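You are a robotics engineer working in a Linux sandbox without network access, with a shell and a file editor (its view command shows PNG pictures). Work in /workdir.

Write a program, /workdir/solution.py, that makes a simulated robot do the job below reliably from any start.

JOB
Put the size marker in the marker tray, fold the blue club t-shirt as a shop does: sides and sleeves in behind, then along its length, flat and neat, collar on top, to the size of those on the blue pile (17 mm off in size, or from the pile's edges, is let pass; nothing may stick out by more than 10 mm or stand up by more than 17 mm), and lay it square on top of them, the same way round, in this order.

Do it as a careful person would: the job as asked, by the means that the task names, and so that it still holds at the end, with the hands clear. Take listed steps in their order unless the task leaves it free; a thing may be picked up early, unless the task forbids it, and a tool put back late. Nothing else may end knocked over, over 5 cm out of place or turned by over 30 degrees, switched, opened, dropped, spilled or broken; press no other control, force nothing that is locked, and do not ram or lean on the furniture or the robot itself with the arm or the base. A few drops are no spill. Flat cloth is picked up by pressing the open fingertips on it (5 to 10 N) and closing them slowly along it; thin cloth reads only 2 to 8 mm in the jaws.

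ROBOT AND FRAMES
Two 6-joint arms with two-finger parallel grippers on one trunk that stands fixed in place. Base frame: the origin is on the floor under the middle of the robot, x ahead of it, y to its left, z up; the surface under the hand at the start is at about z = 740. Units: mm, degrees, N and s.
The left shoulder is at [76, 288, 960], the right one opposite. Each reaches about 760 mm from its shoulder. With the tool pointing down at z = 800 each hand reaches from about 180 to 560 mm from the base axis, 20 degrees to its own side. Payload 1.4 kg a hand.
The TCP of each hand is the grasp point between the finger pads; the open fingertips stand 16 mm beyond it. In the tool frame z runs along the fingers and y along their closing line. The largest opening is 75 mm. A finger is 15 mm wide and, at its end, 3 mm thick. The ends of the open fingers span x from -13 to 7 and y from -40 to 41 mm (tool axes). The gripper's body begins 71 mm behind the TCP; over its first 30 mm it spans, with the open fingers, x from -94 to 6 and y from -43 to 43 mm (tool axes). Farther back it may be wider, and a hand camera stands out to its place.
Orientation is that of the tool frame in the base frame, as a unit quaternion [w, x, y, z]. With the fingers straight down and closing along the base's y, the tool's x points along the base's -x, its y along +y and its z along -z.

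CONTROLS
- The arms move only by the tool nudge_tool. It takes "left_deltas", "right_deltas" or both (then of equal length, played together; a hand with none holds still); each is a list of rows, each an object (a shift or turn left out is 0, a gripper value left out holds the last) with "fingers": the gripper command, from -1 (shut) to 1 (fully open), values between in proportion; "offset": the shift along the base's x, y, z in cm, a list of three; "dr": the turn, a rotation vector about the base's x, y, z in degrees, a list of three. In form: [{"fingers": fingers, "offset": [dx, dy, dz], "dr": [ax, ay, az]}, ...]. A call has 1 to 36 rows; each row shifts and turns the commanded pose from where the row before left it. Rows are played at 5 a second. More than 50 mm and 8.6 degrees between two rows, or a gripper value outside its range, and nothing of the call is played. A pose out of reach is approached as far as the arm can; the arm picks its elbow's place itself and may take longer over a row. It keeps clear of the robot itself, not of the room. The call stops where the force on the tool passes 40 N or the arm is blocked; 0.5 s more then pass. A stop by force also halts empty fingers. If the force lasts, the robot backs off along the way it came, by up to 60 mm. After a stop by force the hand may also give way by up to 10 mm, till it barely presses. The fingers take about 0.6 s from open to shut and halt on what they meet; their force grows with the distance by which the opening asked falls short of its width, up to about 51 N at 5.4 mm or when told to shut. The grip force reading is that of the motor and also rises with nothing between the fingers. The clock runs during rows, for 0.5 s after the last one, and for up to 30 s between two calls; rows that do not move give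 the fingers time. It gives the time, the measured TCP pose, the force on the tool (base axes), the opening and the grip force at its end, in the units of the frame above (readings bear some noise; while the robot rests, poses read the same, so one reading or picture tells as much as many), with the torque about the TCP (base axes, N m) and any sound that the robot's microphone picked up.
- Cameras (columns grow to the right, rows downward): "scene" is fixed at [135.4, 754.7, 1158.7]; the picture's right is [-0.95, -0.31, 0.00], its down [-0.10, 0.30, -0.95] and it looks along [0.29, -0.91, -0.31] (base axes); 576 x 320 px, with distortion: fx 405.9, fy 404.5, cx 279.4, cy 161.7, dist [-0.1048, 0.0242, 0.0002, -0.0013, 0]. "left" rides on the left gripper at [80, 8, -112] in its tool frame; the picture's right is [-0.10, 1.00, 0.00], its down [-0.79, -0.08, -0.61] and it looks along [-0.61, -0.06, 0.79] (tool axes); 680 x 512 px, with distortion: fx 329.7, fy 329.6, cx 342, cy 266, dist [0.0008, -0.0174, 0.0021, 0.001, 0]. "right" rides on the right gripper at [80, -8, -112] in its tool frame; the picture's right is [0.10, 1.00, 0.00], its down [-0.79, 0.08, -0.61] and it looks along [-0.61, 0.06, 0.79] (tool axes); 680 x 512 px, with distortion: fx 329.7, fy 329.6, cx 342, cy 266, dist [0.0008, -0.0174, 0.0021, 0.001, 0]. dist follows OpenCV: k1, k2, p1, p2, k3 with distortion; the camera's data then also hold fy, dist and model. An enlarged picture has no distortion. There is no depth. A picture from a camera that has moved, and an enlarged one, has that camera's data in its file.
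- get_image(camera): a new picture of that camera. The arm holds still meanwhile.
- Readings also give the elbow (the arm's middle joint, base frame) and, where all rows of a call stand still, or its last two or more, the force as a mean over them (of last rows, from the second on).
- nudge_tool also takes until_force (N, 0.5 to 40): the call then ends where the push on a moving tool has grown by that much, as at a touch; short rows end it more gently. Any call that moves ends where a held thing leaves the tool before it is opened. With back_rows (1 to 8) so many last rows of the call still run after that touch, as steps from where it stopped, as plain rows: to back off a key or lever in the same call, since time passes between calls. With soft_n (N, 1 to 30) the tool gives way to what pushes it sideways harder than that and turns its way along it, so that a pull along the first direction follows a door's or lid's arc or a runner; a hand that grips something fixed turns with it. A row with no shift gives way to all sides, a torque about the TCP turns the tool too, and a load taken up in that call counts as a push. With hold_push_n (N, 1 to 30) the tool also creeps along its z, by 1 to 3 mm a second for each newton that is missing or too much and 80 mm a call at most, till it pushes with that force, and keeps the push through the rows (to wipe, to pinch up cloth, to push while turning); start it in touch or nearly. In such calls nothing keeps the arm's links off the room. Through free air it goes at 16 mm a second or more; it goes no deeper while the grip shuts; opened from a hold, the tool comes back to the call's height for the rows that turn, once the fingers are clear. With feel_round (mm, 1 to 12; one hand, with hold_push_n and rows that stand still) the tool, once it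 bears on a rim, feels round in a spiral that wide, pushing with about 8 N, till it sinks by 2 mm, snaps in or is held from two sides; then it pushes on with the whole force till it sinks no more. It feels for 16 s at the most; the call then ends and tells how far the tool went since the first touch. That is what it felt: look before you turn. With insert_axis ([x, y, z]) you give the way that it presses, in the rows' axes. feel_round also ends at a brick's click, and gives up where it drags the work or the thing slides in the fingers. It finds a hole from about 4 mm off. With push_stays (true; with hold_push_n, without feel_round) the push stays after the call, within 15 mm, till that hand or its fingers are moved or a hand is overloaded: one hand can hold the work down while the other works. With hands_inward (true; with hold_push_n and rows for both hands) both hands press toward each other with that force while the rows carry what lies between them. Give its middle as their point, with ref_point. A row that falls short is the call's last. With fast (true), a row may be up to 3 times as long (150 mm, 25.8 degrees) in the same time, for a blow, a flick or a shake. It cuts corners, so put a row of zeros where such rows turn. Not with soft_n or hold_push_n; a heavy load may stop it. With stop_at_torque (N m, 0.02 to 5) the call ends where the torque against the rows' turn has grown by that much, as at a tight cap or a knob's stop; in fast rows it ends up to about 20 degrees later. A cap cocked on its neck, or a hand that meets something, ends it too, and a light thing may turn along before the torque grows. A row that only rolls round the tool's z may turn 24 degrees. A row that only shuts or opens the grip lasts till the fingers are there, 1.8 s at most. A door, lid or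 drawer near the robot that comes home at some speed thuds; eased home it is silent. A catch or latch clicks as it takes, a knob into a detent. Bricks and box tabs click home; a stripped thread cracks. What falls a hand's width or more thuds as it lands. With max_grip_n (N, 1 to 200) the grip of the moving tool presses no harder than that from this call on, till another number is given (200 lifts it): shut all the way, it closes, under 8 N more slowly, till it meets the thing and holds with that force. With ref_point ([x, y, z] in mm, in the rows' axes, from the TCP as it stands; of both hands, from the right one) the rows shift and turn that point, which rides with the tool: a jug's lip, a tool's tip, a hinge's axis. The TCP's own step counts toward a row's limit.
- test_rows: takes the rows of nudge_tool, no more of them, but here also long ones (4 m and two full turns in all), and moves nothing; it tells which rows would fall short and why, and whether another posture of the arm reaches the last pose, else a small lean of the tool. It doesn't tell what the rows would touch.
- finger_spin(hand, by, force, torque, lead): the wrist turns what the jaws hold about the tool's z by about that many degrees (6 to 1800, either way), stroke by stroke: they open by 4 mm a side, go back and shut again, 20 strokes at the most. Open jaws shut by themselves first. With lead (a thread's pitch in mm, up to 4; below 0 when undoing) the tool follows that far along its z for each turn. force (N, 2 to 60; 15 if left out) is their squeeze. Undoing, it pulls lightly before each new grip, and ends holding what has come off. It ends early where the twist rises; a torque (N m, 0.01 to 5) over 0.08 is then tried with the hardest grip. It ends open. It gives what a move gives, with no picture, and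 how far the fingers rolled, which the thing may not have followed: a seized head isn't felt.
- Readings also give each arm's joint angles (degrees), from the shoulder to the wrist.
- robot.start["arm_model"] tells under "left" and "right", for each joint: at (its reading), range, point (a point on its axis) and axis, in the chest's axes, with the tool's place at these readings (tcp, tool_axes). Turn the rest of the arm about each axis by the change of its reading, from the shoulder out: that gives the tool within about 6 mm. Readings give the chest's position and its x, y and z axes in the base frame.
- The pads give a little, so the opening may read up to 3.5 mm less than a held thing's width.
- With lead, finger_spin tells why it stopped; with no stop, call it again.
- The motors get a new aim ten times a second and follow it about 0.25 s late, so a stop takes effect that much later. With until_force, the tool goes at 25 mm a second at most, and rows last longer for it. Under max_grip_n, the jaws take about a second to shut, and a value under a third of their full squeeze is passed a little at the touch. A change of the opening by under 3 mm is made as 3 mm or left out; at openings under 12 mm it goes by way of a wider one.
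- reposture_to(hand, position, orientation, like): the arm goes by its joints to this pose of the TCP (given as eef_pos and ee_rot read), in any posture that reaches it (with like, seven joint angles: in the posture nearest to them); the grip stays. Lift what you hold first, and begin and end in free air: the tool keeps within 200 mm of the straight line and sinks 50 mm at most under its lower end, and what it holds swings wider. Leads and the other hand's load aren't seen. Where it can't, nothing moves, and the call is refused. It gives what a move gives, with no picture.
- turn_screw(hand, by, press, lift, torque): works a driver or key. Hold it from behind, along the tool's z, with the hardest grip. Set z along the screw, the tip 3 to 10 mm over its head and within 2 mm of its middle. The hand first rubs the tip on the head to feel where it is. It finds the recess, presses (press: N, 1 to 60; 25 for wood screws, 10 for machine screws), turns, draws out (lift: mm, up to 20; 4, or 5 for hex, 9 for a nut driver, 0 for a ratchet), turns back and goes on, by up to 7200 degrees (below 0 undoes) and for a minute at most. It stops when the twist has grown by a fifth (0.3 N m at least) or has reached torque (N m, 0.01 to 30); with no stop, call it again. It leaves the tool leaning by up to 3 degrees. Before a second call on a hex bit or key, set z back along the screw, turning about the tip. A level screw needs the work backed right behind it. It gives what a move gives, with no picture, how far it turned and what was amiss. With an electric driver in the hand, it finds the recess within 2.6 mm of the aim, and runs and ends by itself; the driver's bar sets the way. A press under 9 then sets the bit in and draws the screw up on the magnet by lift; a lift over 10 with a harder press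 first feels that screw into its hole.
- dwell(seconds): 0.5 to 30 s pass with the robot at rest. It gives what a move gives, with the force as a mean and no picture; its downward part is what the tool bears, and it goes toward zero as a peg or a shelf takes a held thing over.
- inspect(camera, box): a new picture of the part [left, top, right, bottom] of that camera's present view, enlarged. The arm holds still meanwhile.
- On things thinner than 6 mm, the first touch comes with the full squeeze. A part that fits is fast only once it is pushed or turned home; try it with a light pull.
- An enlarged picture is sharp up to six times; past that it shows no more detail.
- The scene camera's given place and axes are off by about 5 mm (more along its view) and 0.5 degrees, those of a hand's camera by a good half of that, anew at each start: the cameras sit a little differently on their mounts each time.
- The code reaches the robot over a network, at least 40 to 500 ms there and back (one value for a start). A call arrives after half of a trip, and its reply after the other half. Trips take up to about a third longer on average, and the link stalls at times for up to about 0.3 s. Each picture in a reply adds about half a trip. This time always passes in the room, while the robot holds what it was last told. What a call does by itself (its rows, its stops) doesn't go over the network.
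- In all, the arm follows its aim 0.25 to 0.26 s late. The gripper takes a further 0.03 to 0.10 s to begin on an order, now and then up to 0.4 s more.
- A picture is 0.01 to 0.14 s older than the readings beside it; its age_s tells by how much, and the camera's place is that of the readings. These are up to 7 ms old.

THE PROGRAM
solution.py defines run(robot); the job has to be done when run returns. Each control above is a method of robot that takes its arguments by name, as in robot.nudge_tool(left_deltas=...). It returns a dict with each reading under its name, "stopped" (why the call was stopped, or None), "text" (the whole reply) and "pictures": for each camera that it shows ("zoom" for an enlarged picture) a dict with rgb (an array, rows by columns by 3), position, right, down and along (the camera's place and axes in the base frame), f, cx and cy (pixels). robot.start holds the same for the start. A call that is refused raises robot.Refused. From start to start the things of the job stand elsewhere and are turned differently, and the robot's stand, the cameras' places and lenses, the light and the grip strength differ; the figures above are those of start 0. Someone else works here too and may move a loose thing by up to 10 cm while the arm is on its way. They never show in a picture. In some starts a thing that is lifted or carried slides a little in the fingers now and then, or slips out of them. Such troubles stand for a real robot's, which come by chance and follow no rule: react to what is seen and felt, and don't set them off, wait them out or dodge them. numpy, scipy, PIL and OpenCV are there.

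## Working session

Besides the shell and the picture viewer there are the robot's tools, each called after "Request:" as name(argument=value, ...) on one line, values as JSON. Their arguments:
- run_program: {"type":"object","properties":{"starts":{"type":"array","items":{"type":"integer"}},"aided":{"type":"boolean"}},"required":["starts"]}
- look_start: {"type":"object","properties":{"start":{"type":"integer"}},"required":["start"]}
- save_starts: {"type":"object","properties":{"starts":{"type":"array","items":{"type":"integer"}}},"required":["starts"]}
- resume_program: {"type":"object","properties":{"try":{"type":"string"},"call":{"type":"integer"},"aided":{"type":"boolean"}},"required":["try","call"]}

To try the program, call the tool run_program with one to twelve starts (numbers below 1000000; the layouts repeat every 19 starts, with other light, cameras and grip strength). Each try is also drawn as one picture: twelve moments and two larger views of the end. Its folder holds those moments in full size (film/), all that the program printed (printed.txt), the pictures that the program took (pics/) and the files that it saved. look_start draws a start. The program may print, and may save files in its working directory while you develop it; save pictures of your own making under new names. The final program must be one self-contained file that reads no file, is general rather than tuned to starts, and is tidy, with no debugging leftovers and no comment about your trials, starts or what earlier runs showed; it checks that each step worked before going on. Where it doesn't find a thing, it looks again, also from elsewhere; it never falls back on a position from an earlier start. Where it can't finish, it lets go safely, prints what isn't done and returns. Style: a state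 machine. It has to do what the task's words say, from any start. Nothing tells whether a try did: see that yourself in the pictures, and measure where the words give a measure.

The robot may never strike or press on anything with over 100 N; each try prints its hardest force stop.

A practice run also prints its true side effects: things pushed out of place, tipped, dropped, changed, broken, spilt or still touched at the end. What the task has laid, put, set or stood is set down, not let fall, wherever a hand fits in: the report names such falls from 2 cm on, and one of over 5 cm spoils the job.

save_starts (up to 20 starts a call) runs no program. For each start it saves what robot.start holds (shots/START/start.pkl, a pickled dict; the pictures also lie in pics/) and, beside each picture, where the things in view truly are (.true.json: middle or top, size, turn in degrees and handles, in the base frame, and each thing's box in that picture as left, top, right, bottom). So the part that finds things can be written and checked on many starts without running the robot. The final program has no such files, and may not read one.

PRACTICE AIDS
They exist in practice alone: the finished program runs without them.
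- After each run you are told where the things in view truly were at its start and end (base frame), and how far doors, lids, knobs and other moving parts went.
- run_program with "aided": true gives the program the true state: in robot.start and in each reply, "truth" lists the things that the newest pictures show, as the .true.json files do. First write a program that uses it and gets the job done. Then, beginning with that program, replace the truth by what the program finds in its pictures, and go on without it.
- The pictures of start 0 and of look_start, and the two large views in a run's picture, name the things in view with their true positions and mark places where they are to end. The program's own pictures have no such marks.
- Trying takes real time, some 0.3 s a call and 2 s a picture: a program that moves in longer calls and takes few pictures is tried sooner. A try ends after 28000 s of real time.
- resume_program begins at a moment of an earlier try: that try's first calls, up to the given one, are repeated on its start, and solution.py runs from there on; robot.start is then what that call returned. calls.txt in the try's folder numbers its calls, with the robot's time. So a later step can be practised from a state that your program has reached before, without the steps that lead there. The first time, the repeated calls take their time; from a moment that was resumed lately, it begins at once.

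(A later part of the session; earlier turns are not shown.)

```bash
cd /workdir && cat core.py
```

```text
from collections import namedtuple

import cv2
import numpy as np
from scipy.ndimage import map_coordinates
from scipy.spatial import cKDTree
from scipy.spatial.transform import Rotation

UP = np.array([0.0, 0.0, 1.0])
HANDS = ("left", "right")
TABLE_Z = 740.0
CLOTH_Z = 743.0

# Half the outline of the shirt lying flat, as (toward the collar, to the left) from its middle, and its printed disc.
HEM = -226.0
HALF_OUTLINE = np.array([(HEM, 0), (HEM, 166.5), (38, 166.6), (22.6, 203.7), (113.4, 260.9), (124.5, 252.9),
                         (157.2, 197.3), (181, 153.1), (203.4, 96.9), (214.9, 68.2), (227.3, 54.2),
                         (216.1, 36.1), (210.9, 0)])
OUTLINE = np.vstack([HALF_OUTLINE, (HALF_OUTLINE * [1, -1])[-2:0:-1]])
DISC_ALONG, DISC_RADIUS = 83.8, 42.3


class Trouble(Exception):
    """A step that could not be done."""


# ---------------------------------------------------------------- geometry

Pose = namedtuple("Pose", "tip axes")  # the point between the fingertips, and the tool's axes as columns
TIP = np.array([-2.0, 0.0, 16.0])      # that point in the tool frame


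def cross(a, b):
    return np.array([a[1] * b[2] - a[2] * b[1], a[2] * b[0] - a[0] * b[2], a[0] * b[1] - a[1] * b[0]])


def turn(degrees):
    return cv2.Rodrigues(np.radians(np.asarray(degrees, float)))[0]


def turn_between(first, second):
    return np.degrees(Rotation.from_matrix(second @ first.T).as_rotvec())


def toward(degrees):
    return np.array([np.cos(np.radians(degrees)), np.sin(np.radians(degrees)), 0.0])


def bearing(vector):
    return np.degrees(np.arctan2(vector[1], vector[0]))


def wrapped(degrees):
    return (degrees + 180) % 360 - 180


def tool_axes(facing, lean=0.0, heading=0.0):
    """Fingers down and closing across `facing`, then leant so that they point out toward `heading`."""
    return turn(lean * toward(heading - 90)) @ turn(facing * UP) @ np.diag([-1.0, 1.0, -1.0])


def blend(first, second, share):
    return Pose(first.tip + share * (second.tip - first.tip),
                turn(share * turn_between(first.axes, second.axes)) @ first.axes)


class Frame(namedtuple("Frame", "x y yaw")):
    """A place and a heading on the table."""

    def at(self, along, across, z=CLOTH_Z):
        return np.array([self.x, self.y, z]) + along * toward(self.yaw) + across * toward(self.yaw + 90)

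    def moved(self, along, across=0.0, yaw=0.0):
        return Frame(*self.at(along, across)[:2], self.yaw + yaw)

    def local(self, points):
        return (np.asarray(points)[..., :2] - [self.x, self.y]) @ turn(self.yaw * UP)[:2, :2]

    def world(self, points):
        return np.asarray(points) @ turn(self.yaw * UP)[:2, :2].T + [self.x, self.y]


# ---------------------------------------------------------------- the arms

class Arm:
    """Kinematics of one arm, with a model of how its true pose differs from its readings."""

    UPPER, FORE, WRIST, HAND, SIDE, ELBOW_BEND = 264.0, 252.24, 74.0, 166.3, 44.0, 13.76
    LIMITS = np.array([(-88, 118), (5, 146), (-88, 88), (2, 178), (-118, 118)])
    SAG, PLAY = np.array([0.04, -0.02, 0.37, 0.65]), np.array([0.0, 0.0, 0.12, 0.15])
    PIVOT = np.array([400.0, 0.0, 800.0])
    # Errors: six joint zeros, shift and turn of the mount, shift and turn of the hand camera.
    USUAL = np.array([0, 0, 0, 0, 0, 0, 4, 0, 4, 0, -1.1, 0, 0, 0, 0, 0, 0, 0.0])
    SPREAD = np.array([0.4, 0.7, 1, 4, 2.5, 3, 12, 5, 5, 0.35, 0.5, 0.35, 2.8, 2, 4, 0.3, 0.3, 0.2])
    # Balls that cover the gripper and its camera: x, y, z in the tool frame, radius.
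    BALLS = np.array([(80, 0, -112, 20), (40, 0, -125, 12), (-8, 28, -82, 20), (-8, -28, -82, 20),
                      (-80, 28, -86, 18), (-80, -28, -86, 18), (-44, 28, -86, 18), (-44, -28, -86, 18),
                      (-80, 0, -86, 18), (-45, 0, -50, 22), (-18, 0, -25, 18), (-3, 0, 6, 10)], float)

    def __init__(self, base):
        self.base = np.array(base, float)
        self.errors = self.USUAL.copy()

    def chain(self, joints):
        """Shoulder, elbow, both wrist points, the arm plane's normal, the wrist's yaw axis and the tool's pose."""
        swing, shoulder, elbow, pitch, yaw, roll = np.radians(joints)
        out = np.array([np.cos(swing), np.sin(swing), 0.0])
        normal = cross(UP, out)
        upper, fore, link = (np.sin(a) * out + np.cos(a) * UP for a in (
            shoulder, shoulder + np.pi - elbow - np.radians(self.ELBOW_BEND), shoulder + np.pi - elbow + pitch))
        points = self.base + np.cumsum([20 * out, self.UPPER * upper, self.FORE * fore, self.WRIST * link], axis=0)
        pivot = cross(normal, link)
        z = np.sin(yaw) * link - np.cos(yaw) * normal
        x = np.cos(roll) * pivot + np.sin(roll) * cross(z, pivot)
        axes = np.array([x, cross(z, x), z]).T
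        return points, normal, pivot, Pose(points[3] + self.HAND * z + self.SIDE * x + axes @ TIP, axes)

    def joints(self, pose):
        """Joint angles for a pose as read, and the degrees to spare at the tightest joint."""
        x, _, z = pose.axes.T
        wrist = pose.tip - pose.axes @ TIP - self.HAND * z - self.SIDE * x - self.base
        swing = np.arctan2(wrist[1], wrist[0])
        out = np.array([np.cos(swing), np.sin(swing), 0.0])
        normal = cross(UP, out)
        dip = np.arctan2(-z[2], z @ out)
        link = np.cos(dip) * out - np.sin(dip) * UP
        radius, height = (wrist - self.WRIST * link) @ out - 20, wrist[2] - self.WRIST * link[2]
        wanted = np.hypot(radius, height)
        span = np.clip(wanted, 30, self.UPPER + self.FORE - 0.01)
        elbow = np.degrees(np.arccos((self.UPPER ** 2 + self.FORE ** 2 - span ** 2) / (2 * self.UPPER * self.FORE)))
        shoulder = np.degrees(np.arctan2(radius, height)
                              - np.arccos((self.UPPER ** 2 + span ** 2 - self.FORE ** 2) / (2 * self.UPPER * span)))
        elbow -= self.ELBOW_BEND
        pivot = cross(normal, link)
        joints = np.array([np.degrees(swing), shoulder, elbow, np.degrees(dip) - shoulder + elbow - 90,
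                           90 + np.degrees(np.arcsin(np.clip(z @ normal, -1, 1))),
                           np.degrees(np.arctan2(cross(pivot, x) @ z, pivot @ x))])
        spare = np.minimum(joints[1:] - self.LIMITS[:, 0], self.LIMITS[:, 1] - joints[1:]).min()
        return joints, spare - abs(wanted - span)

    def droop(self, joints):
        """Degrees by which the joints give under the arm's own weight."""
        points, normal, pivot, pose = self.chain(joints)
        centres = np.vstack([(points[:3] + points[1:]) / 2, points[3] + 50 * pose.axes[:, 2]])
        weights = np.array([1.4, 1.0, 0.47, 1.2]) * 9.81e-3
        torques = np.array([cross(weights[i:] @ (centres[i:] - points[i]), -UP) @ axis
                            for i, axis in enumerate((normal, -normal, normal, -pivot))])
        return np.r_[0, self.SAG * torques + self.PLAY * np.tanh(torques / 0.1), 0]

    def placed(self, bent_joints, errors):
        pose, mount = self.chain(bent_joints + errors[:6])[3], turn(errors[9:12])
        return Pose(mount @ (pose.tip - self.PIVOT) + self.PIVOT + errors[6:9], mount @ pose.axes)

    def true_pose(self, reading):
        joints = self.joints(reading)[0]
        return self.placed(joints + self.droop(joints), self.errors)

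    def solve(self, pose):
        """Joint readings at which the tool truly has this pose, and the degrees to spare."""
        back = turn(-self.errors[9:12])
        joints, spare = self.joints(Pose(back @ (pose.tip - self.PIVOT - self.errors[6:9]) + self.PIVOT,
                                         back @ pose.axes))
        joints = joints - self.errors[:6] - self.droop(joints)
        return joints, min(spare, (joints[1:] - self.LIMITS[:, 0]).min(), (self.LIMITS[:, 1] - joints[1:]).min())

    def reading_for(self, pose):
        return self.chain(self.solve(pose)[0])[3]

    def balls(self, pose):
        """Balls (x, y, z, radius) that cover the whole arm."""
        joints = self.joints(pose)[0]
        (shoulder, elbow, knuckle, wrist), _, pivot, _ = self.chain(joints)
        slope = np.radians(joints[1] - joints[2] + 90)
        crank = elbow + 60 * (np.sin(slope) * toward(joints[0]) + np.cos(slope) * UP)
        links = [(shoulder, elbow, 42, 7), (elbow, crank, 50, 2), (crank, knuckle, 38, 7), (knuckle, wrist, 42, 2),
                 (wrist + 45 * pivot, wrist + 70 * pivot, 42, 2), (wrist, wrist + 70 * pose.axes[:, 2], 34, 3)]
        hand = np.c_[pose.tip + (self.BALLS[:, :3] - TIP) @ pose.axes.T, self.BALLS[:, 3]]
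        return np.vstack([np.c_[np.linspace(a, b, n), np.full(n, radius)] for a, b, radius, n in links] + [hand])

    def reaching(self, tip, facing, least=0.0, heading=None, spare=6.0):
        """The most upright pose with the fingertips at `tip` that the arm can take."""
        heading = bearing(tip - self.base) if heading is None else heading
        poses = (Pose(np.array(tip, float), tool_axes(facing, lean, heading)) for lean in np.arange(least, 91, 2.0))
        best = (-np.inf, None)
        for pose in poses:
            margin = self.solve(pose)[1]
            if margin >= spare:
                return pose
            best = max(best, (margin, pose), key=lambda item: item[0])
        return best[1]


def gap_between(first, second):
    distances = np.linalg.norm(first[:, None, :3] - second[None, :, :3], axis=2)
    return (distances - first[:, None, 3] - second[None, :, 3]).min()


def gap_to_stand(balls):
    """Clearance from the shelf that carries the arms."""
    outside = np.maximum(np.c_[balls[7:, 0] - 170, np.abs(balls[7:, 1]) - 440, balls[7:, 2] - 850], 0)
    return (np.linalg.norm(outside, axis=1) - balls[7:, 3]).min()


# ---------------------------------------------------------------- pictures

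class View:
    """A picture with the true pose of its camera."""

    def __init__(self, picture, hidden=None):
        self.rgb = np.asarray(picture["rgb"])
        self.centre = np.array(picture["position"], float)
        self.axes = Rotation.from_matrix(np.c_[picture["right"], picture["down"], picture["along"]]).as_matrix()
        self.lens = np.array([[picture["f"], 0, picture["cx"]], [0, picture.get("fy", picture["f"]), picture["cy"]],
                              [0, 0, 1]], float)
        self.distortion = np.array(picture.get("dist", np.zeros(5)), float)
        smooth = cv2.GaussianBlur(self.rgb.astype(np.float32), (0, 0), 0.8)
        self.red = smooth[..., 0]
        self.blueness = (smooth[..., 2] - self.red) / (smooth[..., 2] + self.red + 12)
        self.clear = np.ones(self.red.shape, np.uint8)
        for points in hidden or []:
            cv2.fillConvexPoly(self.clear, cv2.convexHull(self.project(points, np.inf).astype(np.int32)), 0)
        self.clear = cv2.erode(self.clear, np.ones((17, 17), np.uint8))

    def project(self, points, widest=2.2):
        x, y, z = np.moveaxis((np.asarray(points, float) - self.centre) @ self.axes, -1, 0)
        x, y = x / np.maximum(z, 1), y / np.maximum(z, 1)
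        square = np.minimum(x * x + y * y, 2.2)
        outside = (z <= 1) | (x * x + y * y > widest)
        k1, k2, p1, p2, k3 = self.distortion
        radial = 1 + square * (k1 + square * (k2 + square * k3))
        x, y = (x * radial + 2 * p1 * x * y + p2 * (square + 2 * x * x),
                y * radial + 2 * p2 * x * y + p1 * (square + 2 * y * y))
        pixels = np.stack([x, y], -1) * np.diag(self.lens)[:2] + self.lens[:2, 2]
        pixels[outside] = -1e4
        return pixels

    def rays(self, pixels):
        flat = cv2.undistortPoints(np.asarray(pixels, float).reshape(-1, 1, 2), self.lens, self.distortion)[:, 0]
        return np.c_[flat, np.ones(len(flat))]

    def on_plane(self, pixels, z):
        return hit_plane(self.centre, self.rays(pixels) @ self.axes.T, z)

    def sample(self, image, points):
        """The values of an image at a grid of points in the room; 0 outside the picture."""
        pixels = self.project(points).astype(np.float32)
        return cv2.remap(image, pixels[..., 0], pixels[..., 1], cv2.INTER_LINEAR)

    def cloth_or_table(self, points):
        """1 where a point shows blue cloth, -1 where it shows wood, 0 where it shows neither."""
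        kind = (self.blueness > 0.16).astype(np.float32) - (self.blueness < -0.16)
        return self.sample(kind * self.clear, points)

    def cloth_edges(self):
        """Pixels where blue cloth borders on wood or yellow print, and the directions out of the cloth there."""
        mask = cv2.morphologyEx((self.blueness > 0.1).astype(np.uint8), cv2.MORPH_OPEN, np.ones((3, 3)))
        contours = [c[:, 0].astype(float) for c in cv2.findContours(mask, cv2.RETR_LIST, cv2.CHAIN_APPROX_NONE)[0]
                    if len(c) >= 60]
        if not contours:
            return np.zeros((0, 2)), np.zeros((0, 2))
        pixels = np.vstack([c[::2] for c in contours])
        normals = np.vstack([(np.roll(c, -3, 0) - np.roll(c, 3, 0))[::2, ::-1] * [-1, 1] for c in contours])
        normals /= np.linalg.norm(normals, axis=1)[:, None] + 1e-9
        across = (pixels[:, None] + np.arange(-5, 5.1, 0.5)[:, None] * normals[:, None])[..., ::-1].transpose(2, 0, 1)
        blueness, red = (map_coordinates(image, across, order=1, mode="nearest") for image in (self.blueness, self.red))
        good = ((blueness[:, 0] > 0.18) & (blueness[:, -1] < -0.14) & (red[:, -1] > 1.4 * red[:, 0])
                & (map_coordinates(self.clear, across, order=0).min(axis=1) > 0))
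        outside = np.clip((red - red[:, :1]) / (red[:, -1:] - red[:, :1] + 1e-6), 0, 1).sum(axis=1)
        return (pixels + (5.25 - 0.5 * outside)[:, None] * normals)[good], normals[good]


def edges_on(view, z):
    """The cloth's edges in a view as points at height z, with their outward normals."""
    pixels, normals = view.cloth_edges()
    if not len(pixels):
        return np.zeros((0, 2)), np.zeros((0, 2))
    points = view.on_plane(pixels, z)[:, :2]
    along = view.on_plane(pixels + normals[:, ::-1] * [1, -1], z)[:, :2] - points
    normals = along[:, ::-1] * [1, -1]
    return points, normals / (np.linalg.norm(normals, axis=1)[:, None] + 1e-9)


def hit_plane(centre, directions, z):
    return centre + directions * ((z - centre[2]) / np.minimum(directions[:, 2], -1e-3))[:, None]


def grid_on(frame, along, across, z):
    """Points of a level grid: rows run along the frame, columns across it."""
    flat = frame.world(np.stack(np.meshgrid(along, across, indexing="ij"), -1))
    return np.dstack([flat, np.full(flat.shape[:2], z)])


def gripper_hulls(opening):
    """Convex parts of the gripper that its own camera sees, in the tool frame."""
    half = opening / 2
    finger = np.array([(4, half, 16), (4, half + 3, 16), (-8, half, 16), (10, half + 24, -66), (10, half, -66),
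                       (8, half + 16, -45), (-40, half, -10), (-90, half, -66), (-20, half + 24, -75)])
    body = np.array([(x, y, z) for x in (14, -60) for y in (-46, 46) for z in (-66, -90)], float)
    return [finger, finger * [1, -1, 1], body]


# ---------------------------------------------------------------- the flat shirt as a measure

Shirt = namedtuple("Shirt", "frame folds")  # each fold: the bearing of its outward normal, its distance from the middle


def visible_edges(folds=()):
    """Points on the edges that the shirt shows from above, their outward normals, and the fold they lie on or -1."""
    corners = [(corner, -1) for corner in OUTLINE]
    for index, (angle, distance) in enumerate(folds):
        kept = []
        for (start, owner), (end, _) in zip(corners, corners[1:] + corners[:1]):
            before, after = start @ toward(angle)[:2] - distance, end @ toward(angle)[:2] - distance
            if before <= 0:
                kept.append((start, owner))
            if (before <= 0) != (after <= 0):
                kept.append((start + before / (before - after) * (end - start), index if before <= 0 else owner))
        corners = kept
    ring = np.array([toward(angle)[:2] for angle in range(0, 360, 2)])
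    points, normals, owners = [[DISC_ALONG, 0] + DISC_RADIUS * ring], [-ring], [np.full(len(ring), -1)]
    for (start, owner), (end, _) in zip(corners, corners[1:] + corners[:1]):
        length = np.linalg.norm(end - start) + 1e-9
        shares = np.arange(0.75, length, 1.5) / length
        points.append(start + shares[:, None] * (end - start))
        normals.append(np.tile((end - start)[::-1] * [-1, 1] / length, (len(shares), 1)))
        owners.append(np.full(len(shares), owner))
    return np.vstack(points), np.vstack(normals), np.concatenate(owners)


EDGE_POINTS, EDGE_NORMALS, _ = visible_edges()
EDGE_TREE = cKDTree(EDGE_POINTS)


def match_shirt(views, cell=8.0):
    """Where the flat shirt best explains the blue and the wood in these views, and how much of it does."""
    xs, ys = np.arange(0, 1100, cell), np.arange(-800, 800, cell)
    grid = grid_on(Frame(0, 0, 0), xs, ys, CLOTH_Z)
    seen = np.clip(sum(view.cloth_or_table(grid) for view in views), -1, 1)
    half = int(340 / cell)
    best = (-np.inf, None)
    for yaw in range(-180, 180, 5):
        shape = np.zeros((2 * half + 1,) * 2, np.uint8)
        cv2.fillPoly(shape, [np.round(Frame(0, 0, yaw).world(OUTLINE)[:, ::-1] / cell + half).astype(int)], 1)
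        kernel = 2.0 * shape - cv2.dilate(shape, cv2.getStructuringElement(cv2.MORPH_ELLIPSE, (11, 11)))
        score = cv2.filter2D(seen, -1, kernel / np.abs(kernel).sum(), borderType=cv2.BORDER_CONSTANT)
        row, column = np.unravel_index(score.argmax(), score.shape)
        if score[row, column] > best[0]:
            best = (score[row, column], Frame(xs[row], ys[column], yaw))
    return best[1], best[0]


Fix = namedtuple("Fix", "centre axes weights share")


def fix_camera(view, shirt):
    """The camera's pose in the shirt's frame, from the outline, with weights that tell how well each part is known."""
    pixels, normals = view.cloth_edges()
    if len(pixels) < 150:
        return None
    rays = [view.rays(pixels + step) for step in ((0, 0), (1, 0), (0, 1), normals)]
    start_centre, start_axes = np.r_[shirt.local(view.centre), view.centre[2]], turn(-shirt.yaw * UP) @ view.axes

    def cast(change, directions):
        return hit_plane(start_centre + change[:3], directions @ (turn(change[3:] / 5) @ start_axes).T, CLOTH_Z)[:, :2]

    change = np.zeros(6)
    for reach in (40, 30, 20, 14, 10, 7, 5, 4, 3, 2, 1.5, 1, 1):
        points, beside, below, outward = (cast(change, directions) for directions in rays)
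        distance, nearest = EDGE_TREE.query(points)
        normal = EDGE_NORMALS[nearest]
        per_pixel = np.hypot(((beside - points) * normal).sum(1), ((below - points) * normal).sum(1)) + 1e-6
        miss = ((points - EDGE_POINTS[nearest]) * normal).sum(1) / per_pixel
        far = np.maximum(np.abs(miss), (distance - 2) / per_pixel / 2)
        weight = (distance < 120) * (np.abs(((outward - points) * normal).sum(1)) > 0.7 * per_pixel)
        weight = weight / (1 + (far / reach) ** 2) ** 2
        slopes = np.stack([((cast(change + step, rays[0]) - points) * normal).sum(1) / per_pixel / 0.1
                           for step in 0.1 * np.eye(6)], 1)
        information = slopes.T @ (slopes * weight[:, None])
        damping = np.eye(6) * 3 * (reach / 22) ** 2
        change -= np.linalg.solve(information + damping, slopes.T @ (weight * miss) + damping @ change)
    if (far < 1.5).sum() < 150:
        return None
    doubt = 6 * np.linalg.inv(information + 1e-6 * np.eye(6)) + 0.25 * np.eye(6)
    return Fix(start_centre + change[:3], turn(change[3:] / 5) @ start_axes,
               np.linalg.cholesky(np.linalg.inv(doubt)).T, (far < 1.5).mean())


def least_squares(residuals, start, rounds=6, step=0.01):
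    """Gauss-Newton on residuals(x), which gives robustly weighted groups and a plain prior."""
    x = np.array(start, float)
    for done in range(rounds):
        groups, prior = residuals(x)
        size = np.sqrt((groups ** 2).mean(axis=1))
        weight = 1 / np.sqrt(1 + (size / (2 * max(np.median(size), 1))) ** 4)[:, None] if done else 1.0
        now = np.r_[(groups * weight).ravel(), prior]
        slopes = np.stack([(np.r_[(g * weight).ravel(), p] - now) / step
                           for g, p in (residuals(x + d) for d in step * np.eye(len(x)))], 1)
        x -= np.linalg.lstsq(slopes, now, rcond=None)[0]
    return x, np.sqrt((residuals(x)[0] ** 2).mean(axis=1))


# ---------------------------------------------------------------- the robot

class Rig:
    """Moves the hands to true poses and takes pictures with true camera poses."""

    def __init__(self, robot):
        self.robot, self.state = robot, robot.start
        self.arms = {"left": Arm((60, 300, 960)), "right": Arm((60, -300, 960))}

    def reading(self, hand):
        w, x, y, z = self.state[hand + "_ee_rot"]
        axes = Rotation.from_quat([x, y, z, w]).as_matrix()
        return Pose(np.array(self.state[hand + "_eef_pos"], float) + axes @ TIP, axes)

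    def pose(self, hand):
        return self.arms[hand].true_pose(self.reading(hand))

    def opening(self, hand):
        return self.state[hand + "_gripper_width"]

    def play(self, rows, **options):
        """Plays rows for one or both hands; tells whether they all ran."""
        for first in range(0, len(next(iter(rows.values()))), 36):
            self.state = self.robot.nudge_tool(
                **{hand + "_deltas": rows[hand][first:first + 36] for hand in rows}, **options)
            if self.state["stopped"]:
                return False
        return True

    def rows_along(self, ways, step):
        """Rows that take each hand through its list of true poses, side by side."""
        rows = {hand: [] for hand in ways}
        at = {hand: self.pose(hand) for hand in ways}
        read = {hand: self.reading(hand) for hand in ways}
        for goals in zip(*ways.values()):
            goals = dict(zip(ways, goals))
            count = int(max(max(np.linalg.norm(goals[hand].tip - at[hand].tip) / step,
                                np.linalg.norm(turn_between(at[hand].axes, goals[hand].axes)) / 7)
                            for hand in ways)) + 1
            for hand in ways:
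                for share in np.arange(1, count + 1) / count:
                    then = self.arms[hand].reading_for(blend(at[hand], goals[hand], share))
                    shift = (then.tip - then.axes @ TIP) - (read[hand].tip - read[hand].axes @ TIP)
                    twist = turn_between(read[hand].axes, then.axes)
                    cut = min(1.0, 49 / (np.linalg.norm(shift) + 1e-9), 8.5 / (np.linalg.norm(twist) + 1e-9))
                    rows[hand].append({"offset": list(cut * shift / 10), "dr": list(cut * twist)})
                    read[hand] = blend(read[hand], then, cut)
            at = goals
        return rows

    def move(self, ways, step=40.0, openings=None, **options):
        ways = {hand: way if isinstance(way, list) else [way] for hand, way in ways.items()}
        rows = self.rows_along(ways, step)
        for hand, opening in (openings or {}).items():
            rows[hand][0]["fingers"] = finger_command(opening)
        return self.play(rows, **options)

    def settle(self, goals, within=1.5):
        for _ in range(3):
            off = {hand: goal for hand, goal in goals.items() if np.linalg.norm(goal.tip - self.pose(hand).tip) > within}
            if not off:
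                return
            self.move(off)

    def look(self, camera):
        picture = self.robot.get_image(camera=camera)["pictures"][camera]
        return View(picture) if camera == "scene" else self.hand_view(camera, picture)

    def hand_view(self, hand, picture):
        reading, arm = self.reading(hand), self.arms[hand]
        view = View(picture, [reading.tip + (hull - TIP) @ reading.axes.T for hull in gripper_hulls(self.opening(hand))])
        joints = arm.joints(reading)[0]
        view.hand, view.joints = hand, joints + arm.droop(joints)
        view.mount = reading.axes.T @ (view.centre - reading.tip), reading.axes.T @ view.axes
        view.centre, view.axes = self.camera(view, arm.errors)
        return view

    def camera(self, view, errors):
        pose = self.arms[view.hand].placed(view.joints, errors)
        return pose.tip + pose.axes @ (view.mount[0] + errors[12:15]), pose.axes @ turn(errors[15:18]) @ view.mount[1]

    def calibrate(self, sightings, shirt):
        """Fits both arms' errors and the shirt's place to (view, fix) pairs; gives the place and each pair's misfit."""
        usual, spread = np.tile(Arm.USUAL, 2), np.tile(Arm.SPREAD, 2)

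        def residuals(x):
            frame, errors = Frame(*x[:3]), dict(zip(HANDS, x[3:].reshape(2, -1)))
            back, groups = turn(-frame.yaw * UP), []
            for view, fix in sightings:
                centre, axes = self.camera(view, errors[view.hand])
                twist = np.degrees(cv2.Rodrigues(fix.axes @ (back @ axes).T)[0].ravel())
                groups.append(fix.weights @ np.r_[fix.centre - np.r_[frame.local(centre), centre[2]], 5 * twist])
            return np.array(groups), (x[3:] - usual) / spread

        x, misfit = least_squares(residuals, np.r_[shirt, self.arms["left"].errors, self.arms["right"].errors])
        for hand, errors in zip(HANDS, x[3:].reshape(2, -1)):
            self.arms[hand].errors = errors
        return Frame(*x[:3]), misfit


def finger_command(opening):
    return float(np.clip(opening / 37.5 - 1, -1, 1))
```

```bash
cd /workdir && cat part2.py devkit.py ops2.py ops4.py; grep -n "def pitched" -A10 ops3.py; cat res.py fake.py
```

```text
# ---------------------------------------------------------------- surveying

# Looks at the flat shirt for the left hand, mirrored for the right one:
# mm short of its middle, mm aside, height, degrees of spin, least lean and sideways tilt.
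SURVEY = [(100, 60, 1000, 0, 6, 25), (0, 75, 880, 80, 0, 0), (150, -60, 875, 20, 16, 25), (100, 0, 875, -60, 0, 25),
          (150, 75, 875, -60, 16, -25), (0, 0, 930, 0, 0, -25)]


def survey_pose(arm, middle, short, aside, height, spin, lean, tilt):
    mirror, way = np.sign(arm.base[1]), bearing(middle - arm.base)
    radius = np.clip(np.linalg.norm((middle - arm.base)[:2]) - short, 330, 440)
    tip = arm.base * [1, 1, 0] + radius * toward(way) + mirror * aside * toward(way + 90) + height * UP
    return Pose(tip, turn(mirror * tilt * toward(way)) @ arm.reaching(tip, way + mirror * spin, lean, spare=14).axes)


def rest_pose(arm):
    tip = arm.base * [1, 1, 0] + [270, 0, 1000]
    return arm.reaching(tip, 0)


def sight(view, shirt):
    """The camera fixed on the flat shirt's outline, or None."""
    fix = fix_camera(view, shirt)
    if fix is None or fix.share < 0.7:
        other = fix_camera(view, match_shirt([view])[0])
        if other is not None and (fix is None or other.share > fix.share):
            fix = other
    return fix if fix is not None and fix.share > 0.55 else None


def survey(rig):
    pictures = rig.state["pictures"]
    views = [rig.hand_view(hand, pictures[hand]) for hand in HANDS]
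    shirt, score = match_shirt(views + [View(pictures["scene"])])
    sightings = [(view, fix) for view in views if (fix := sight(view, shirt))]
    if sightings:
        shirt, _ = rig.calibrate(sightings, shirt)
    for hand, other in (HANDS, HANDS[::-1]):
        rig.move({other: rest_pose(rig.arms[other])}, openings={other: 75})
        for look in SURVEY:
            rig.move({hand: survey_pose(rig.arms[hand], shirt.at(0, 0), *look)}, openings={hand: 75})
            view = rig.look(hand)
            views.append(view)
            if fix := sight(view, shirt):
                sightings.append((view, fix))
                shirt, misfit = rig.calibrate(sightings, shirt)
            log("survey", hand, fix and round(fix.share, 2), np.array(shirt))
    log("misfit", misfit)
    for view in views:
        view.centre, view.axes = rig.camera(view, rig.arms[view.hand].errors)
    return shirt, views


def watch_pose(arm, target, facing=0.0, height=1020.0):
    """A pose from which the hand camera has the target in the free part of its picture."""
    best = (-np.inf, None)
    for lean in sorted(range(-32, 50, 4), key=abs):
        axes = tool_axes(facing, lean, facing)
        camera_height = height + (axes @ ([80, 0, -112] - TIP))[2] - target[2]
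        camera = target - camera_height * np.tan(np.radians(19 + lean)) * toward(facing) + camera_height * UP
        pose = Pose(camera - axes @ ([80, 0, -112] - TIP), axes)
        spare = arm.solve(pose)[1]
        if spare > 10:
            return pose
        best = max(best, (spare, pose), key=lambda item: item[0])
    return best[1]


def fit_shirt(edges, shirt, doubt=(100, 100, 30), fold_doubt=(10, 40)):
    """Moves the shirt and its folds onto the edges seen; also gives each edge point's distance from the result."""
    points, normals = edges
    frame, folds = shirt.frame, np.array(shirt.folds, float).reshape(-1, 2)
    prior = 12 / np.r_[doubt, np.tile(fold_doubt, len(folds))]
    moved = np.zeros(len(prior))
    for reach in (30, 20, 14, 10, 7, 5, 4, 3, 3):
        model, outward, owners = visible_edges(folds)
        local = frame.local(points)
        tree = cKDTree(np.c_[model, 20 * outward])
        distance, nearest = tree.query(np.c_[local, 20 * normals @ turn(frame.yaw * UP)[:2, :2]])
        normal, offset = outward[nearest], local - model[nearest]
        weight = (distance < 4 * reach + 10) / (1 + (offset ** 2).sum(1) / reach ** 2)
        slopes = np.c_[normal, np.radians(local[:, 0] * normal[:, 1] - local[:, 1] * normal[:, 0])]
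        for index in range(len(folds)):
            slopes = np.c_[slopes, (owners[nearest] == index)[:, None] * np.c_[slopes[:, 2], np.ones(len(local))]]
        step = np.linalg.lstsq(np.vstack([slopes * weight[:, None], np.diag(prior)]),
                               np.r_[(offset * normal).sum(1) * weight, -prior * moved], rcond=None)[0]
        moved += step
        frame, folds = frame.moved(*step[:3]), folds + step[3:].reshape(-1, 2)
    return Shirt(frame, folds), np.linalg.norm(offset, axis=1)

# ---------------------------------------------------------------- dev only
import time, pickle, os
np.set_printoptions(precision=1, suppress=True, linewidth=200)
_log = open('log.txt', 'a')
def log(*a):
    _log.write(' '.join(str(x) for x in a) + '\n'); _log.flush()
def truth(r, name):
    return ([o for o in r.get('truth') or [] if o['name'] == name] + [None])[0]
def shirt_truth(sh):
    c=np.array(sh['own_corners'])[:,:2]; v=(c[0]-c[1])+(c[3]-c[2]); return Frame(*c.mean(0),bearing(v)-90).moved(226-173.5)
class Spy:
    def __init__(s, r): s.r = r; s.start = r.start; s.Refused = r.Refused; s.n = 0; s.m = ''; s.tag = ''; s.rig=None; s.seen={}
    def __getattr__(s, k):
        def f(**kw):
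            t = time.time(); r = getattr(s.r, k)(**kw); s.n += 1
            for o in r.get('truth') or []: s.seen[o['name']]=o
            if 'left_eef_pos' in r:
                msg = f"{s.n} [{s.tag}] t={r['time_s']} rt={time.time()-t:.0f} {(r['stopped'] or '')[:70]}"
                old=s.rig.state; s.rig.state=r
                for h in HANDS:
                    if h + '_deltas' in kw: msg += f" | {h[0]} {s.rig.pose(h).tip} F{np.round(r[h+'_ft_force']).astype(int)} w{r[h+'_gripper_width']} g{r[h+'_grip_force']}"
                s.rig.state=old
                log(msg)
                for l in r['text'].split('\n'):
                    if not (l.startswith(('left_', 'right_', 'chest', 'time_s', 'stopped in')) or 'allow a turn' in l or 'stops so far' in l): log('     !', l[:170])
            o = truth(r, 'blue club t-shirt')
            if o:
                m = '   truth ' + ' '.join(f"{k}={np.array(v).astype(int).tolist() if k!='lies_open' else v}" for k, v in o.items() if k not in ('name', 'corners', 'box'))
                if m != s.m: log(m)
                s.m = m
            return r
        return f
def begin(robot):
    spy = Spy(robot); rig = Rig(spy); spy.rig = rig
    if 'left_eef_pos' not in robot.start: rig.state = spy.dwell(seconds=0.5)
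    return rig
def key(rig):
    p = rig.robot.r.get_image(camera='scene')['pictures']['scene']
    return '/workdir/tmp/state_%d_%d_%d.pkl' % tuple(int(round(x * 10)) for x in p['position'])
def calibrated(rig):
    k = rig.key = key(rig)
    if os.path.exists(k):
        d = pickle.load(open(k, 'rb')); shirt = Frame(*d['shirt']).moved(226)
        for h in HANDS: rig.arms[h].errors = d[h]
    else:
        shirt, views = survey(rig)
        pickle.dump(dict(shirt=tuple(shirt.moved(-226)), **{h: rig.arms[h].errors for h in HANDS}), open(k, 'wb'))
    for h in HANDS: log(h, rig.arms[h].errors)
    o = truth(rig.robot.start, 'blue club t-shirt')
    log('shirt', np.array(shirt), o and np.array(shirt) - shirt_truth(o))
    return shirt
def check(rig, ways, n=5):
    at = {h: rig.pose(h) for h in HANDS}; m = [999] * 4
    ways = {h: w if isinstance(w, list) else [w] for h, w in ways.items()}
    for goals in zip(*ways.values()):
        goals = {**at, **dict(zip(ways, goals))}
        for t in np.arange(1, n + 1) / n:
            P = {h: blend(at[h], goals[h], t) for h in HANDS}; B = {h: rig.arms[h].balls(P[h]) for h in HANDS}
            m = np.minimum(m, [rig.arms[h].solve(P[h])[1] for h in HANDS] + [gap_between(*B.values()), min(gap_to_stand(b) for b in B.values())])
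        at = goals
    return m
def go(rig, tag, ways, **kw):
    rig.robot.tag = tag; m = check(rig, ways)
    if (m < [2, 2, 25, 15]).any(): log('   tight', tag, m)
    return rig.move(ways, **kw)
def plan_view(views, frame=Frame(0, 0, 0), xr=(150, 850), yr=(-500, 500), z=746, s=1.0):
    G = grid_on(frame, np.arange(xr[1], xr[0], -s), np.arange(yr[1], yr[0], -s), z); out = np.zeros(G.shape, np.float32); W = np.zeros(G.shape[:2], np.float32) + 1e-9
    for v in views:
        d = v.centre - G; w = (d[..., 2] / np.linalg.norm(d, axis=2)) ** 12 * v.sample(cv2.erode(v.clear, np.ones((3, 3)), borderValue=0).astype(np.float32), G)
        out += v.sample(v.rgb, G) * w[..., None]; W += w
    im = (255 * (out / W[..., None] / 255) ** .7).astype(np.uint8)
    for x in range(-1000, 1000, 100):
        if xr[0] < x <= xr[1]: r = int((xr[1] - x) / s); im[r, ::4] = 255; cv2.putText(im, str(x), (2, r - 2), 0, 0.4, (255, 0, 0), 1)
        if yr[0] < x <= yr[1]: c = int((yr[1] - x) / s); im[::4, c] = 255; cv2.putText(im, str(x), (c + 2, 12), 0, 0.4, (255, 0, 0), 1)
    return im
def overview(rig, middle, name=None, apart=125, facing=22):
    ways = {h: watch_pose(rig.arms[h], np.array([middle[0], middle[1] + m * (apart-55), 745.]), -m * facing) for h, m in zip(HANDS, (1, -1))}
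    go(rig, 'look', ways, openings={h: 75 for h in HANDS})
    views = [rig.look(h) for h in HANDS]
    if name: cv2.imwrite(name + '.png', plan_view(views, xr=(150, 750), yr=(int(middle[1]) - 350, int(middle[1]) + 350))[..., ::-1])
    return views
HEMS=[(273,130),(199,141),(180,131),(254,152),(284,60),(198,173),(248,86),(246,115),(208,-145),(270,134),(236,49),(261,35),(295,79),(220,49),(302,13),(279,53),(246,162),(242,65),(240,80)]
TRAYS=[(555,-275),(555,-275),(505,-275),(555,-325),(605,-375),(505,-275),(505,-275),(555,-325),(505,-525),(555,-325),(555,-325),(555,-325),(555,-325),(505,-325),(605,-375),(555,-325),(555,-275),(555,-325),(555,-325)]
def layout(shirt):
    shirt=shirt.moved(-226)
    return int(np.argmin([np.hypot(shirt.x-x,shirt.y-y) for x,y in HEMS]))
def lifted(pose, dz): return Pose(pose.tip + dz * UP, pose.axes)
def on_table(pose): return lifted(pose, 6 * abs(pose.axes[2, 0]))
def zoom(rig, p, half=60):
    v = rig.sv = getattr(rig, 'sv', None) or rig.look('scene'); u = v.project(np.array([p]))[0]
    x, y = np.clip(u[0], half, 576 - half), np.clip(u[1], half * .56, 320 - half * .56)
    rig.robot.inspect(camera='scene', box=[int(x - half), int(y - half * .55), int(x + half), int(y + half * .55)])
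def each(f): return {h: f(h, m) for h, m in zip(HANDS, (1, -1))}
def run_ways(rig, tag, ws, **kw): return go(rig, tag, {h: [w[h] for w in ws] for h in ws[0]}, **kw)
def descend(rig, poses, widths, last=3):
    run_ways(rig, 'above', [{h: lifted(p, z) for h, p in poses.items()} for z in (70, 24)], openings=widths)
    go(rig, 'near', {h: lifted(p, last) for h, p in poses.items()}, step=12)
    log('    aim', *[(poses[h].tip, rig.pose(h).tip - poses[h].tip) for h in poses])
STILL = {'offset': [0, 0, 0]}
def pinch(rig, widths, push=7, n=4, wait=6, axis=False):
    rows = {h: [STILL] * wait + [{'fingers': finger_command(w)} for w in np.linspace(widths[h], 0, n + 1)[1:]] for h in widths}
    rig.robot.tag = f'pinch {widths} push{push} n{n} wait{wait}'
    rig.play(rows, hold_push_n=push, **({'insert_axis': [0, 0, -1]} if axis else {}))
def variant():
    for k in range(100):
        try: os.close(os.open('/workdir/tmp/claim_%d' % k, os.O_CREAT | os.O_EXCL)); log('VARIANT', k); return k
        except FileExistsError: pass
def both_edges(views, z): return tuple(np.vstack(x) for x in zip(*[edges_on(v, z) for v in views]))
def find(rig, guess, z, name=None):
    views = overview(rig, guess.frame.at(0, 0), name); fits = []
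    E = both_edges(views, z); g, _ = fit_shirt(E, guess, fold_doubt=(3, 10))
    for v in views:
        sh, d = fit_shirt(edges_on(v, z), g); fits.append(sh); log('   ', v.hand, np.array(sh.frame), sh.folds.ravel(), round((d < 4).sum() / max((d < 25).sum(), 1), 2), (d < 4).sum())
    sh = Shirt(Frame(*np.mean([f.frame for f in fits], 0)), np.mean([f.folds for f in fits], 0)); log('found', name, np.array(sh.frame), sh.folds.ravel(), 'off', np.array(sh.frame) - guess.frame)
    return sh
def aim(rig, shirt, poses, widths, z=743, hover=70):
    go(rig, 'hover', {h: lifted(p, hover) for h, p in poses.items()}, openings=widths); out = {}
    for h, p in poses.items():
        pts, nor = edges_on(rig.look(h), z); near = np.linalg.norm(pts - p.tip[:2], axis=1) < 130
        sh, d = fit_shirt((pts[near], nor[near]), shirt, doubt=(10, 10, .3), fold_doubt=(.01, .01))
        fix = np.r_[sh.frame.world(shirt.frame.local(p.tip)) - p.tip[:2], 0]; log('    hover', h, fix, near.sum(), (d < 3).sum())
        out[h] = Pose(p.tip + fix * (np.linalg.norm(fix) < 20), p.axes)
    go(rig, 'above', {h: lifted(p, 24) for h, p in out.items()})
    go(rig, 'near', {h: lifted(p, 3) for h, p in out.items()}, step=12)
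    log('    aim', *[(out[h].tip, rig.pose(h).tip - out[h].tip) for h in out])
    return out
def grab(rig, shirt, P, w, z=743, push=7):
    W = {h: w for h in P}
    for k in range(3):
        aim(rig, shirt, P, W, z); pinch(rig, W, push, 3, 6)
        if min(rig.opening(h) for h in P) > 1: return True
        log('MISSED'); rig.play({h: [{'fingers': finger_command(w)}] for h in P})
    raise Trouble('missed')
def slide2(rig, c0, c1, spots, width, facing, push=4, step=12, stretch=0, z0=743):
    def at(t, z):
        F = Frame(*(np.array(c0) + t * (np.array(c1) - c0))); u = np.subtract(spots['left'], spots['right']); u = u / np.linalg.norm(u) * stretch * t / 2
        out = {}
        for h, m in zip(HANDS, (1, -1)):
            p = F.at(*(spots[h] + m * u), z); f = F.yaw + facing[h]; b = bearing(p - rig.arms[h].base)
            out[h] = rig.arms[h].reaching(p, f, heading=f if abs(wrapped(f - b)) < 90 else f + 180, spare=10)
        return out
    descend(rig, at(0, z0), {h: width for h in spots}, last=1)
    rig.robot.tag = 'slide'; ws = [at(t, z0) for t in np.linspace(0, 1, 7)[1:]]; ways = {h: [w[h] for w in ws] for h in spots}; log('   check', check(rig, ways))
    rows = rig.rows_along(ways, step)
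    rig.play({h: [STILL] * 6 + rows[h] + [STILL] for h in rows}, hold_push_n=push)
    log('   slid', *[rig.pose(h).tip - ws[-1][h].tip for h in HANDS])
    go(rig, 'up', {h: lifted(rig.pose(h), 40) for h in spots}, step=20)
def line_poses(rig, F, span, z):
    out = {}
    for h, m in zip(HANDS, (1, -1)):
        f = F.yaw - 180 if h == 'left' else F.yaw; p = F.at(m * span / 2, 0, z)
        for lean in range(0, 60, 3):
            P = Pose(p, tool_axes(f, lean, F.yaw - 90))
            if rig.arms[h].solve(P)[1] > 6: break
        out[h] = P
    return out
def under(rig, shirt, side, W, w=36, h=185, drag=0, pull=8, SL=186, SH=-214, step=18, skew=0):
    F = shirt.frame.moved((SL + SH) / 2, side * W, skew); span = SL - SH
    grab(rig, shirt, line_poses(rig, F, span, 743), w)
    l, r = rig.pose('left').tip, rig.pose('right').tip; F = Frame(*((l + r) / 2)[:2], bearing(l - r)); span = np.linalg.norm(l - r)
    def at(d, z, p=pull): return line_poses(rig, F.moved(0, -side * d), span + p, 743 + z)
    run_ways(rig, 'lift', [at(10, 25), at(70, 85), at(h - 5, h)], step=step + 4)
    run_ways(rig, 'lay', [at(h - 35, h - 20), at(70 - drag * .5, 85), at(20 - drag * .8, 30, pull / 2), at(8 - drag, 10, 0)], step=step)
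    rig.robot.tag = 'open'; rig.play(each(lambda h, m: [{'fingers': finger_command(22)}] * 2))
    run_ways(rig, 'off', [at(-3 - drag, 30, 0), at(-8 - drag, 80, 0)], step=15)
    return Shirt(shirt.frame.moved(0, side * (drag + 10)), list(shirt.folds) + [(side * 90 + skew, W)])
def halve(rig, shirt, w=40, inset=16, S0=0, h=245, pull=6, kind='R', push=7, drag=0):
    (a1, w1), (a2, w2) = shirt.folds[:2]; F = shirt.frame.moved(S0, (w1 - w2) / 2, (a1 + a2) / 2); half = (w1 + w2) / 2 - inset
    def at(d, z, p=pull, t=0):
        if kind == 'E': return each(lambda h, m: rig.arms[h].reaching(F.at(d, m * (half + p / 2), 745 + z), F.yaw, heading=F.yaw))
        return each(lambda h, m: on_table(Pose(F.at(d, m * (half + p / 2), 745 + z), turn(t * toward(F.yaw - 90)) @ tool_axes(F.yaw - m * 90, 30 if m > 0 else 16, F.yaw - m * 90))))
    grab(rig, shirt, at(0, 0, 0), w, 748, push); rig.look('left'); rig.look('right')
    run_ways(rig, 'lift', [at(0, 30), at(20, 120, t=10), at(45, h, t=24)], step=20); rig.look('scene'); rig.look('left'); rig.look('right')
    run_ways(rig, 'lay', [at(15, h - 30, t=20), at(-90, 105, t=8), at(-150 - drag, 35), at(-170 - drag, 12, 0)], step=16); rig.look('scene')
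    rig.robot.tag = 'open'; rig.play(each(lambda h, m: [{'fingers': finger_command(26)}] * 2))
    run_ways(rig, 'off', [at(-178 - drag, 40, 0), at(-180 - drag, 90, 0)], step=15)
    return Shirt(shirt.frame.moved(-175 - drag), list(shirt.folds) + [(180, -S0)])
def carry(rig, shirt, pile, w=44, deep=18, h=240, push=7, tilt=12):
    (a1, w1), (a2, w2), (a3, w3) = shirt.folds; A = rig.arms['right']
    F = shirt.frame.moved(-w3, (w1 - w2) / 2, (a1 + a2) / 2)
    go(rig, 'park', {'left': rest_pose(rig.arms['left'])})
    m = max((90, -90), key=lambda f: min(A.solve(Pose(pile.at(-100, 0, 815), tool_axes(pile.yaw + f, tilt, pile.yaw)))[1], A.solve(Pose(F.at(deep, 0), tool_axes(F.yaw + f)))[1]))
    grab(rig, shirt, {'right': Pose(F.at(deep, 0, 748), tool_axes(F.yaw + m))}, w, 750, push); rig.look('right')
    def at(G, d, z, t): return {'right': Pose(G.at(d, 0, z), tool_axes(G.yaw + m, t, G.yaw))}
    run_ways(rig, 'lift', [at(F, deep + 10, 780, 0), at(F, 110, 880, 10), at(F.moved(0, -50), 125, 802 + h, 32)], step=20); rig.look('scene')
    run_ways(rig, 'over', [at(pile, 118, 802 + h, 28)], step=18); rig.look('scene'); rig.look('right')
    run_ways(rig, 'lay', [at(pile, 95, 802 + h - 30, 24), at(pile, -20, 905, tilt), at(pile, -85, 840, tilt), at(pile, -114 + 12, 818, tilt)], step=16); rig.look('scene'); rig.look('right')
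    rig.robot.tag = 'open'; rig.play({'right': [{'fingers': finger_command(30)}] * 2})
    run_ways(rig, 'off', [at(pile, -112, 845, tilt), at(pile, -112, 900, 0)], step=15)
def marker_to_tray(rig, marker, tray):
    A = rig.arms['right']; go(rig, 'park', {'left': rest_pose(rig.arms['left'])})
    f = max((90, -90), key=lambda f: A.solve(Pose(marker.at(0, 0, 807), tool_axes(marker.yaw + f, 20, marker.yaw + f)))[1])
    P = Pose(marker.at(0, 0, 808), tool_axes(marker.yaw + f, 20, marker.yaw + f)); descend(rig, {'right': P}, {'right': 62}, last=0)
    rig.play({'right': [{'fingers': -1}]}, max_grip_n=20); Q = Pose(tray.at(0, 0, 751), tool_axes(0, 20, 0))
    go(rig, 'carry', {'right': [lifted(P, 50), lifted(Q, 110), lifted(Q, 25)]}); go(rig, 'set', {'right': Q}, step=12)
    rig.play({'right': [{'fingers': finger_command(58)}]}, max_grip_n=200); go(rig, 'up', {'right': lifted(Q, 90)})
def pile_view(rig, pile, name):
    go(rig, 'look', {'right': watch_pose(rig.arms['right'], pile.at(0, 0, 810), 0, 1040)}, openings={'right': 75}); v = rig.look('right')
    cv2.imwrite(name + '.png', plan_view([v], pile, (-180, 180), (-180, 180), 812, .6)[..., ::-1]); zoom(rig, pile.at(0, 0, 800), 60)
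def top_view(rig, F, name, z=760, R=170):
    hand = 'right'; go(rig, 'look', {'left': rest_pose(rig.arms['left'])}); T = F.at(0, 0, z); best = None
    for f in (bearing(T - rig.arms[hand].base), 0):
        for H in (960, 930, 900):
            axes = tool_axes(f, 0, f); cam = np.r_[T[:2] - 35 * toward(f)[:2], H + 128]; P = Pose(cam - axes @ ([80, 0, -112] - TIP), axes)
            if best is None and rig.arms[hand].solve(P)[1] > 3: best = P
    go(rig, 'look', {hand: watch_pose(rig.arms[hand], T, 0, 1000)}, openings={hand: 75}); v = rig.look(hand)
    im = plan_view([v], F, (-R, R), (-R, R), z, .6); c = int(R / .6); a, b = int(114.5 / .6), int(94.5 / .6); cv2.rectangle(im, (c - b, c - a), (c + b, c + a), (255, 255, 0), 1)
    cv2.imwrite(name + '.png', im[..., ::-1]); return v
def side_view(rig, F, name, z=760):
    v = rig.sv = getattr(rig, 'sv', None) or rig.look('scene'); u = v.project(np.array([F.at(a, b, z) for a in (-135, 135) for b in (-110, 110)])); c = u.mean(0); half = max(np.ptp(u[:, 0]) / 2, 48)
    x, y = np.clip(c[0], half, 576 - half), np.clip(c[1], half * .56, 320 - half * .56)
    p = rig.robot.inspect(camera='scene', box=[int(x - half), int(y - half * .55), int(x + half), int(y + half * .55)])
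    if p: cv2.imwrite(name + '.png', (255 * (p['pictures']['zoom']['rgb'][..., ::-1] / 255.) ** .7).astype(np.uint8))
def halve2(rig, shirt, w=40, inset=35, S0=-8, h=245, pull=5, push=10, leans=(30, 30), drag=0, fwd=45, tilt=24, step=20, lay=16, end=12):
    (a1, w1), (a2, w2) = shirt.folds[:2]; F = shirt.frame.moved(S0, (w1 - w2) / 2, (a1 + a2) / 2); half = (w1 + w2) / 2 - inset
    def at(d, z, p=pull, t=0): return each(lambda h, m: on_table(Pose(F.at(d, m * (half + p / 2), 745 + z), turn(t * toward(F.yaw - 90)) @ tool_axes(F.yaw - m * 90, leans[m < 0], F.yaw - m * 90))))
    grab(rig, shirt, at(0, 0, 0), w, 749, push)
    run_ways(rig, 'lift', [at(0, 30), at(fwd * .45, 120, t=tilt * .4), at(fwd, h, t=tilt)], step=step); rig.look('scene')
    run_ways(rig, 'lay', [at(fwd - 30, h - 30, t=tilt * .8), at(fwd - 135, 105, t=8), at(fwd - 195 - drag, 35), at(fwd - 215 - drag, end, 0)], step=lay)
    rig.robot.tag = 'open'; rig.play(each(lambda h, m: [{'fingers': finger_command(26)}] * 2))
    run_ways(rig, 'off', [at(fwd - 223 - drag, 40, 0), at(fwd - 225 - drag, 90, 0)], step=15)
    return Frame(*F.at(fwd - 215 - drag + 103, 0)[:2], F.yaw)
1:def pitched(arm, tip, axes, heading, least=0, spare=6):
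2-    best = (-999, None)
3-    for t in np.arange(least, 70, 3):
4-        P = Pose(np.array(tip, float), turn(t * toward(heading - 90)) @ axes); s = arm.solve(P)[1]
5-        if s > spare: return P
6-        best = max(best, (s, P), key=lambda i: i[0])
7-    return best[1]
8-def nip(rig, widths, push=7): return nip2(rig, widths, push)
9-def nip_old(rig, widths, push=7):
10-    pinch(rig, widths, push, 3, 6)
11-    if rig.state['stopped']: rig.robot.tag='reclose'; rig.play({h: [{'fingers': -1}] for h in widths})
# res.py run name [cols]: sheet of v<name>.png / s<name>.png labelled with KIND and last top_z
import sys,glob,re,cv2,numpy as np
run,name=sys.argv[1:3]; items=[]
for d in glob.glob(f'runs/{run}_start*'):
    t=open(d+'/log.txt').read(); k=(re.findall(r'KIND (.*)',t) or [''])[0]; z=re.findall(r'centre=\[.*?(\d+)\] top_z=(\d+)',t); z=z[-1] if z else ('','')
    items.append((k,int(d.split('start')[1]),d,z))
items.sort(); cols=int(sys.argv[3]) if len(sys.argv)>3 else 4
for p,size,out in (('v',(1600//cols,1600//cols),'a'),('s',(1600//cols,880//cols),'b')):
    ims=[]
    for k,s,d,z in items:
        im=cv2.imread(f'{d}/{p}{name}.png') if glob.glob(f'{d}/{p}{name}.png') else None
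        im=np.zeros((size[1],size[0],3),np.uint8) if im is None else cv2.resize(im,size,interpolation=cv2.INTER_AREA)
        cv2.putText(im,f'{s} {k} {z[0]}/{z[1]}',(4,size[1]-8),0,.6,(0,255,0),2); ims.append(im)
    while len(ims)%cols: ims.append(ims[0]*0)
    cv2.imwrite(f'tmp/{out}.png',np.vstack([np.hstack(ims[i:i+cols]) for i in range(0,len(ims),cols)]))
# dry run of solution.py against a kinematic stand-in (no cloth): catches typos and tight poses
import sys, os, pickle, json, numpy as np
from scipy.spatial.transform import Rotation
class Fake:
    class Refused(Exception): pass
    def __init__(s, i):
        s.start = pickle.load(open(f'/workdir/shots/{i}/start.pkl', 'rb')); s.st = {k: v for k, v in s.start.items() if k != 'pictures'}; s.st['text'] = ''; s.st['stopped'] = None
        s.start['truth'] = [o for c in ['scene', 'left', 'right'] for o in json.load(open(f'/workdir/shots/{i}/pics/000_{c}.true.json'))['things']]; s.st.pop('truth', None)
    def nudge_tool(s, **kw):
        for h in ('left', 'right'):
            for r in kw.get(h + '_deltas', []):
                assert np.linalg.norm(r.get('offset', [0])) <= 5 and np.linalg.norm(r.get('dr', [0])) <= 8.6
                s.st[h + '_eef_pos'] = np.add(s.st[h + '_eef_pos'], 10 * np.array(r.get('offset', [0, 0, 0])))
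                w, x, y, z = s.st[h + '_ee_rot']; q = (Rotation.from_rotvec(np.radians(r.get('dr', [0, 0, 0]))) * Rotation.from_quat([x, y, z, w])).as_quat(); s.st[h + '_ee_rot'] = [q[3], *q[:3]]
                if 'fingers' in r: s.st[h + '_gripper_width'] = max(3, (r['fingers'] + 1) * 37.5)
        return dict(s.st)
    def dwell(s, **kw): return dict(s.st)
    def get_image(s, camera): return {'pictures': {camera: s.start['pictures'][camera]}}
    def inspect(s, **kw): return {}
os.makedirs('/workdir/tmp/dry', exist_ok=True); os.chdir('/workdir/tmp/dry'); open('log.txt', 'w')
G = {}; exec(open('/workdir/solution.py').read(), G); G['variant'] = lambda: int(sys.argv[2]) if len(sys.argv) > 2 else 0
G['calibrated'] = lambda rig: setattr(rig,'key','state.pkl') or G['shirt_truth'](G['truth'](rig.robot.start, 'blue club t-shirt'))
G['fit_shirt'] = lambda e, sh, **k: (G['Shirt'](sh.frame, np.array(sh.folds, float).reshape(-1, 2)), np.zeros(5))
G['true_shirt'] = lambda rig: (np.array([[520, 60.], [520, 0]]), np.array([510, 30.]))
for i in map(int, sys.argv[1].split(',')): G['log']('=== layout', i); G['run'](Fake(i))
```

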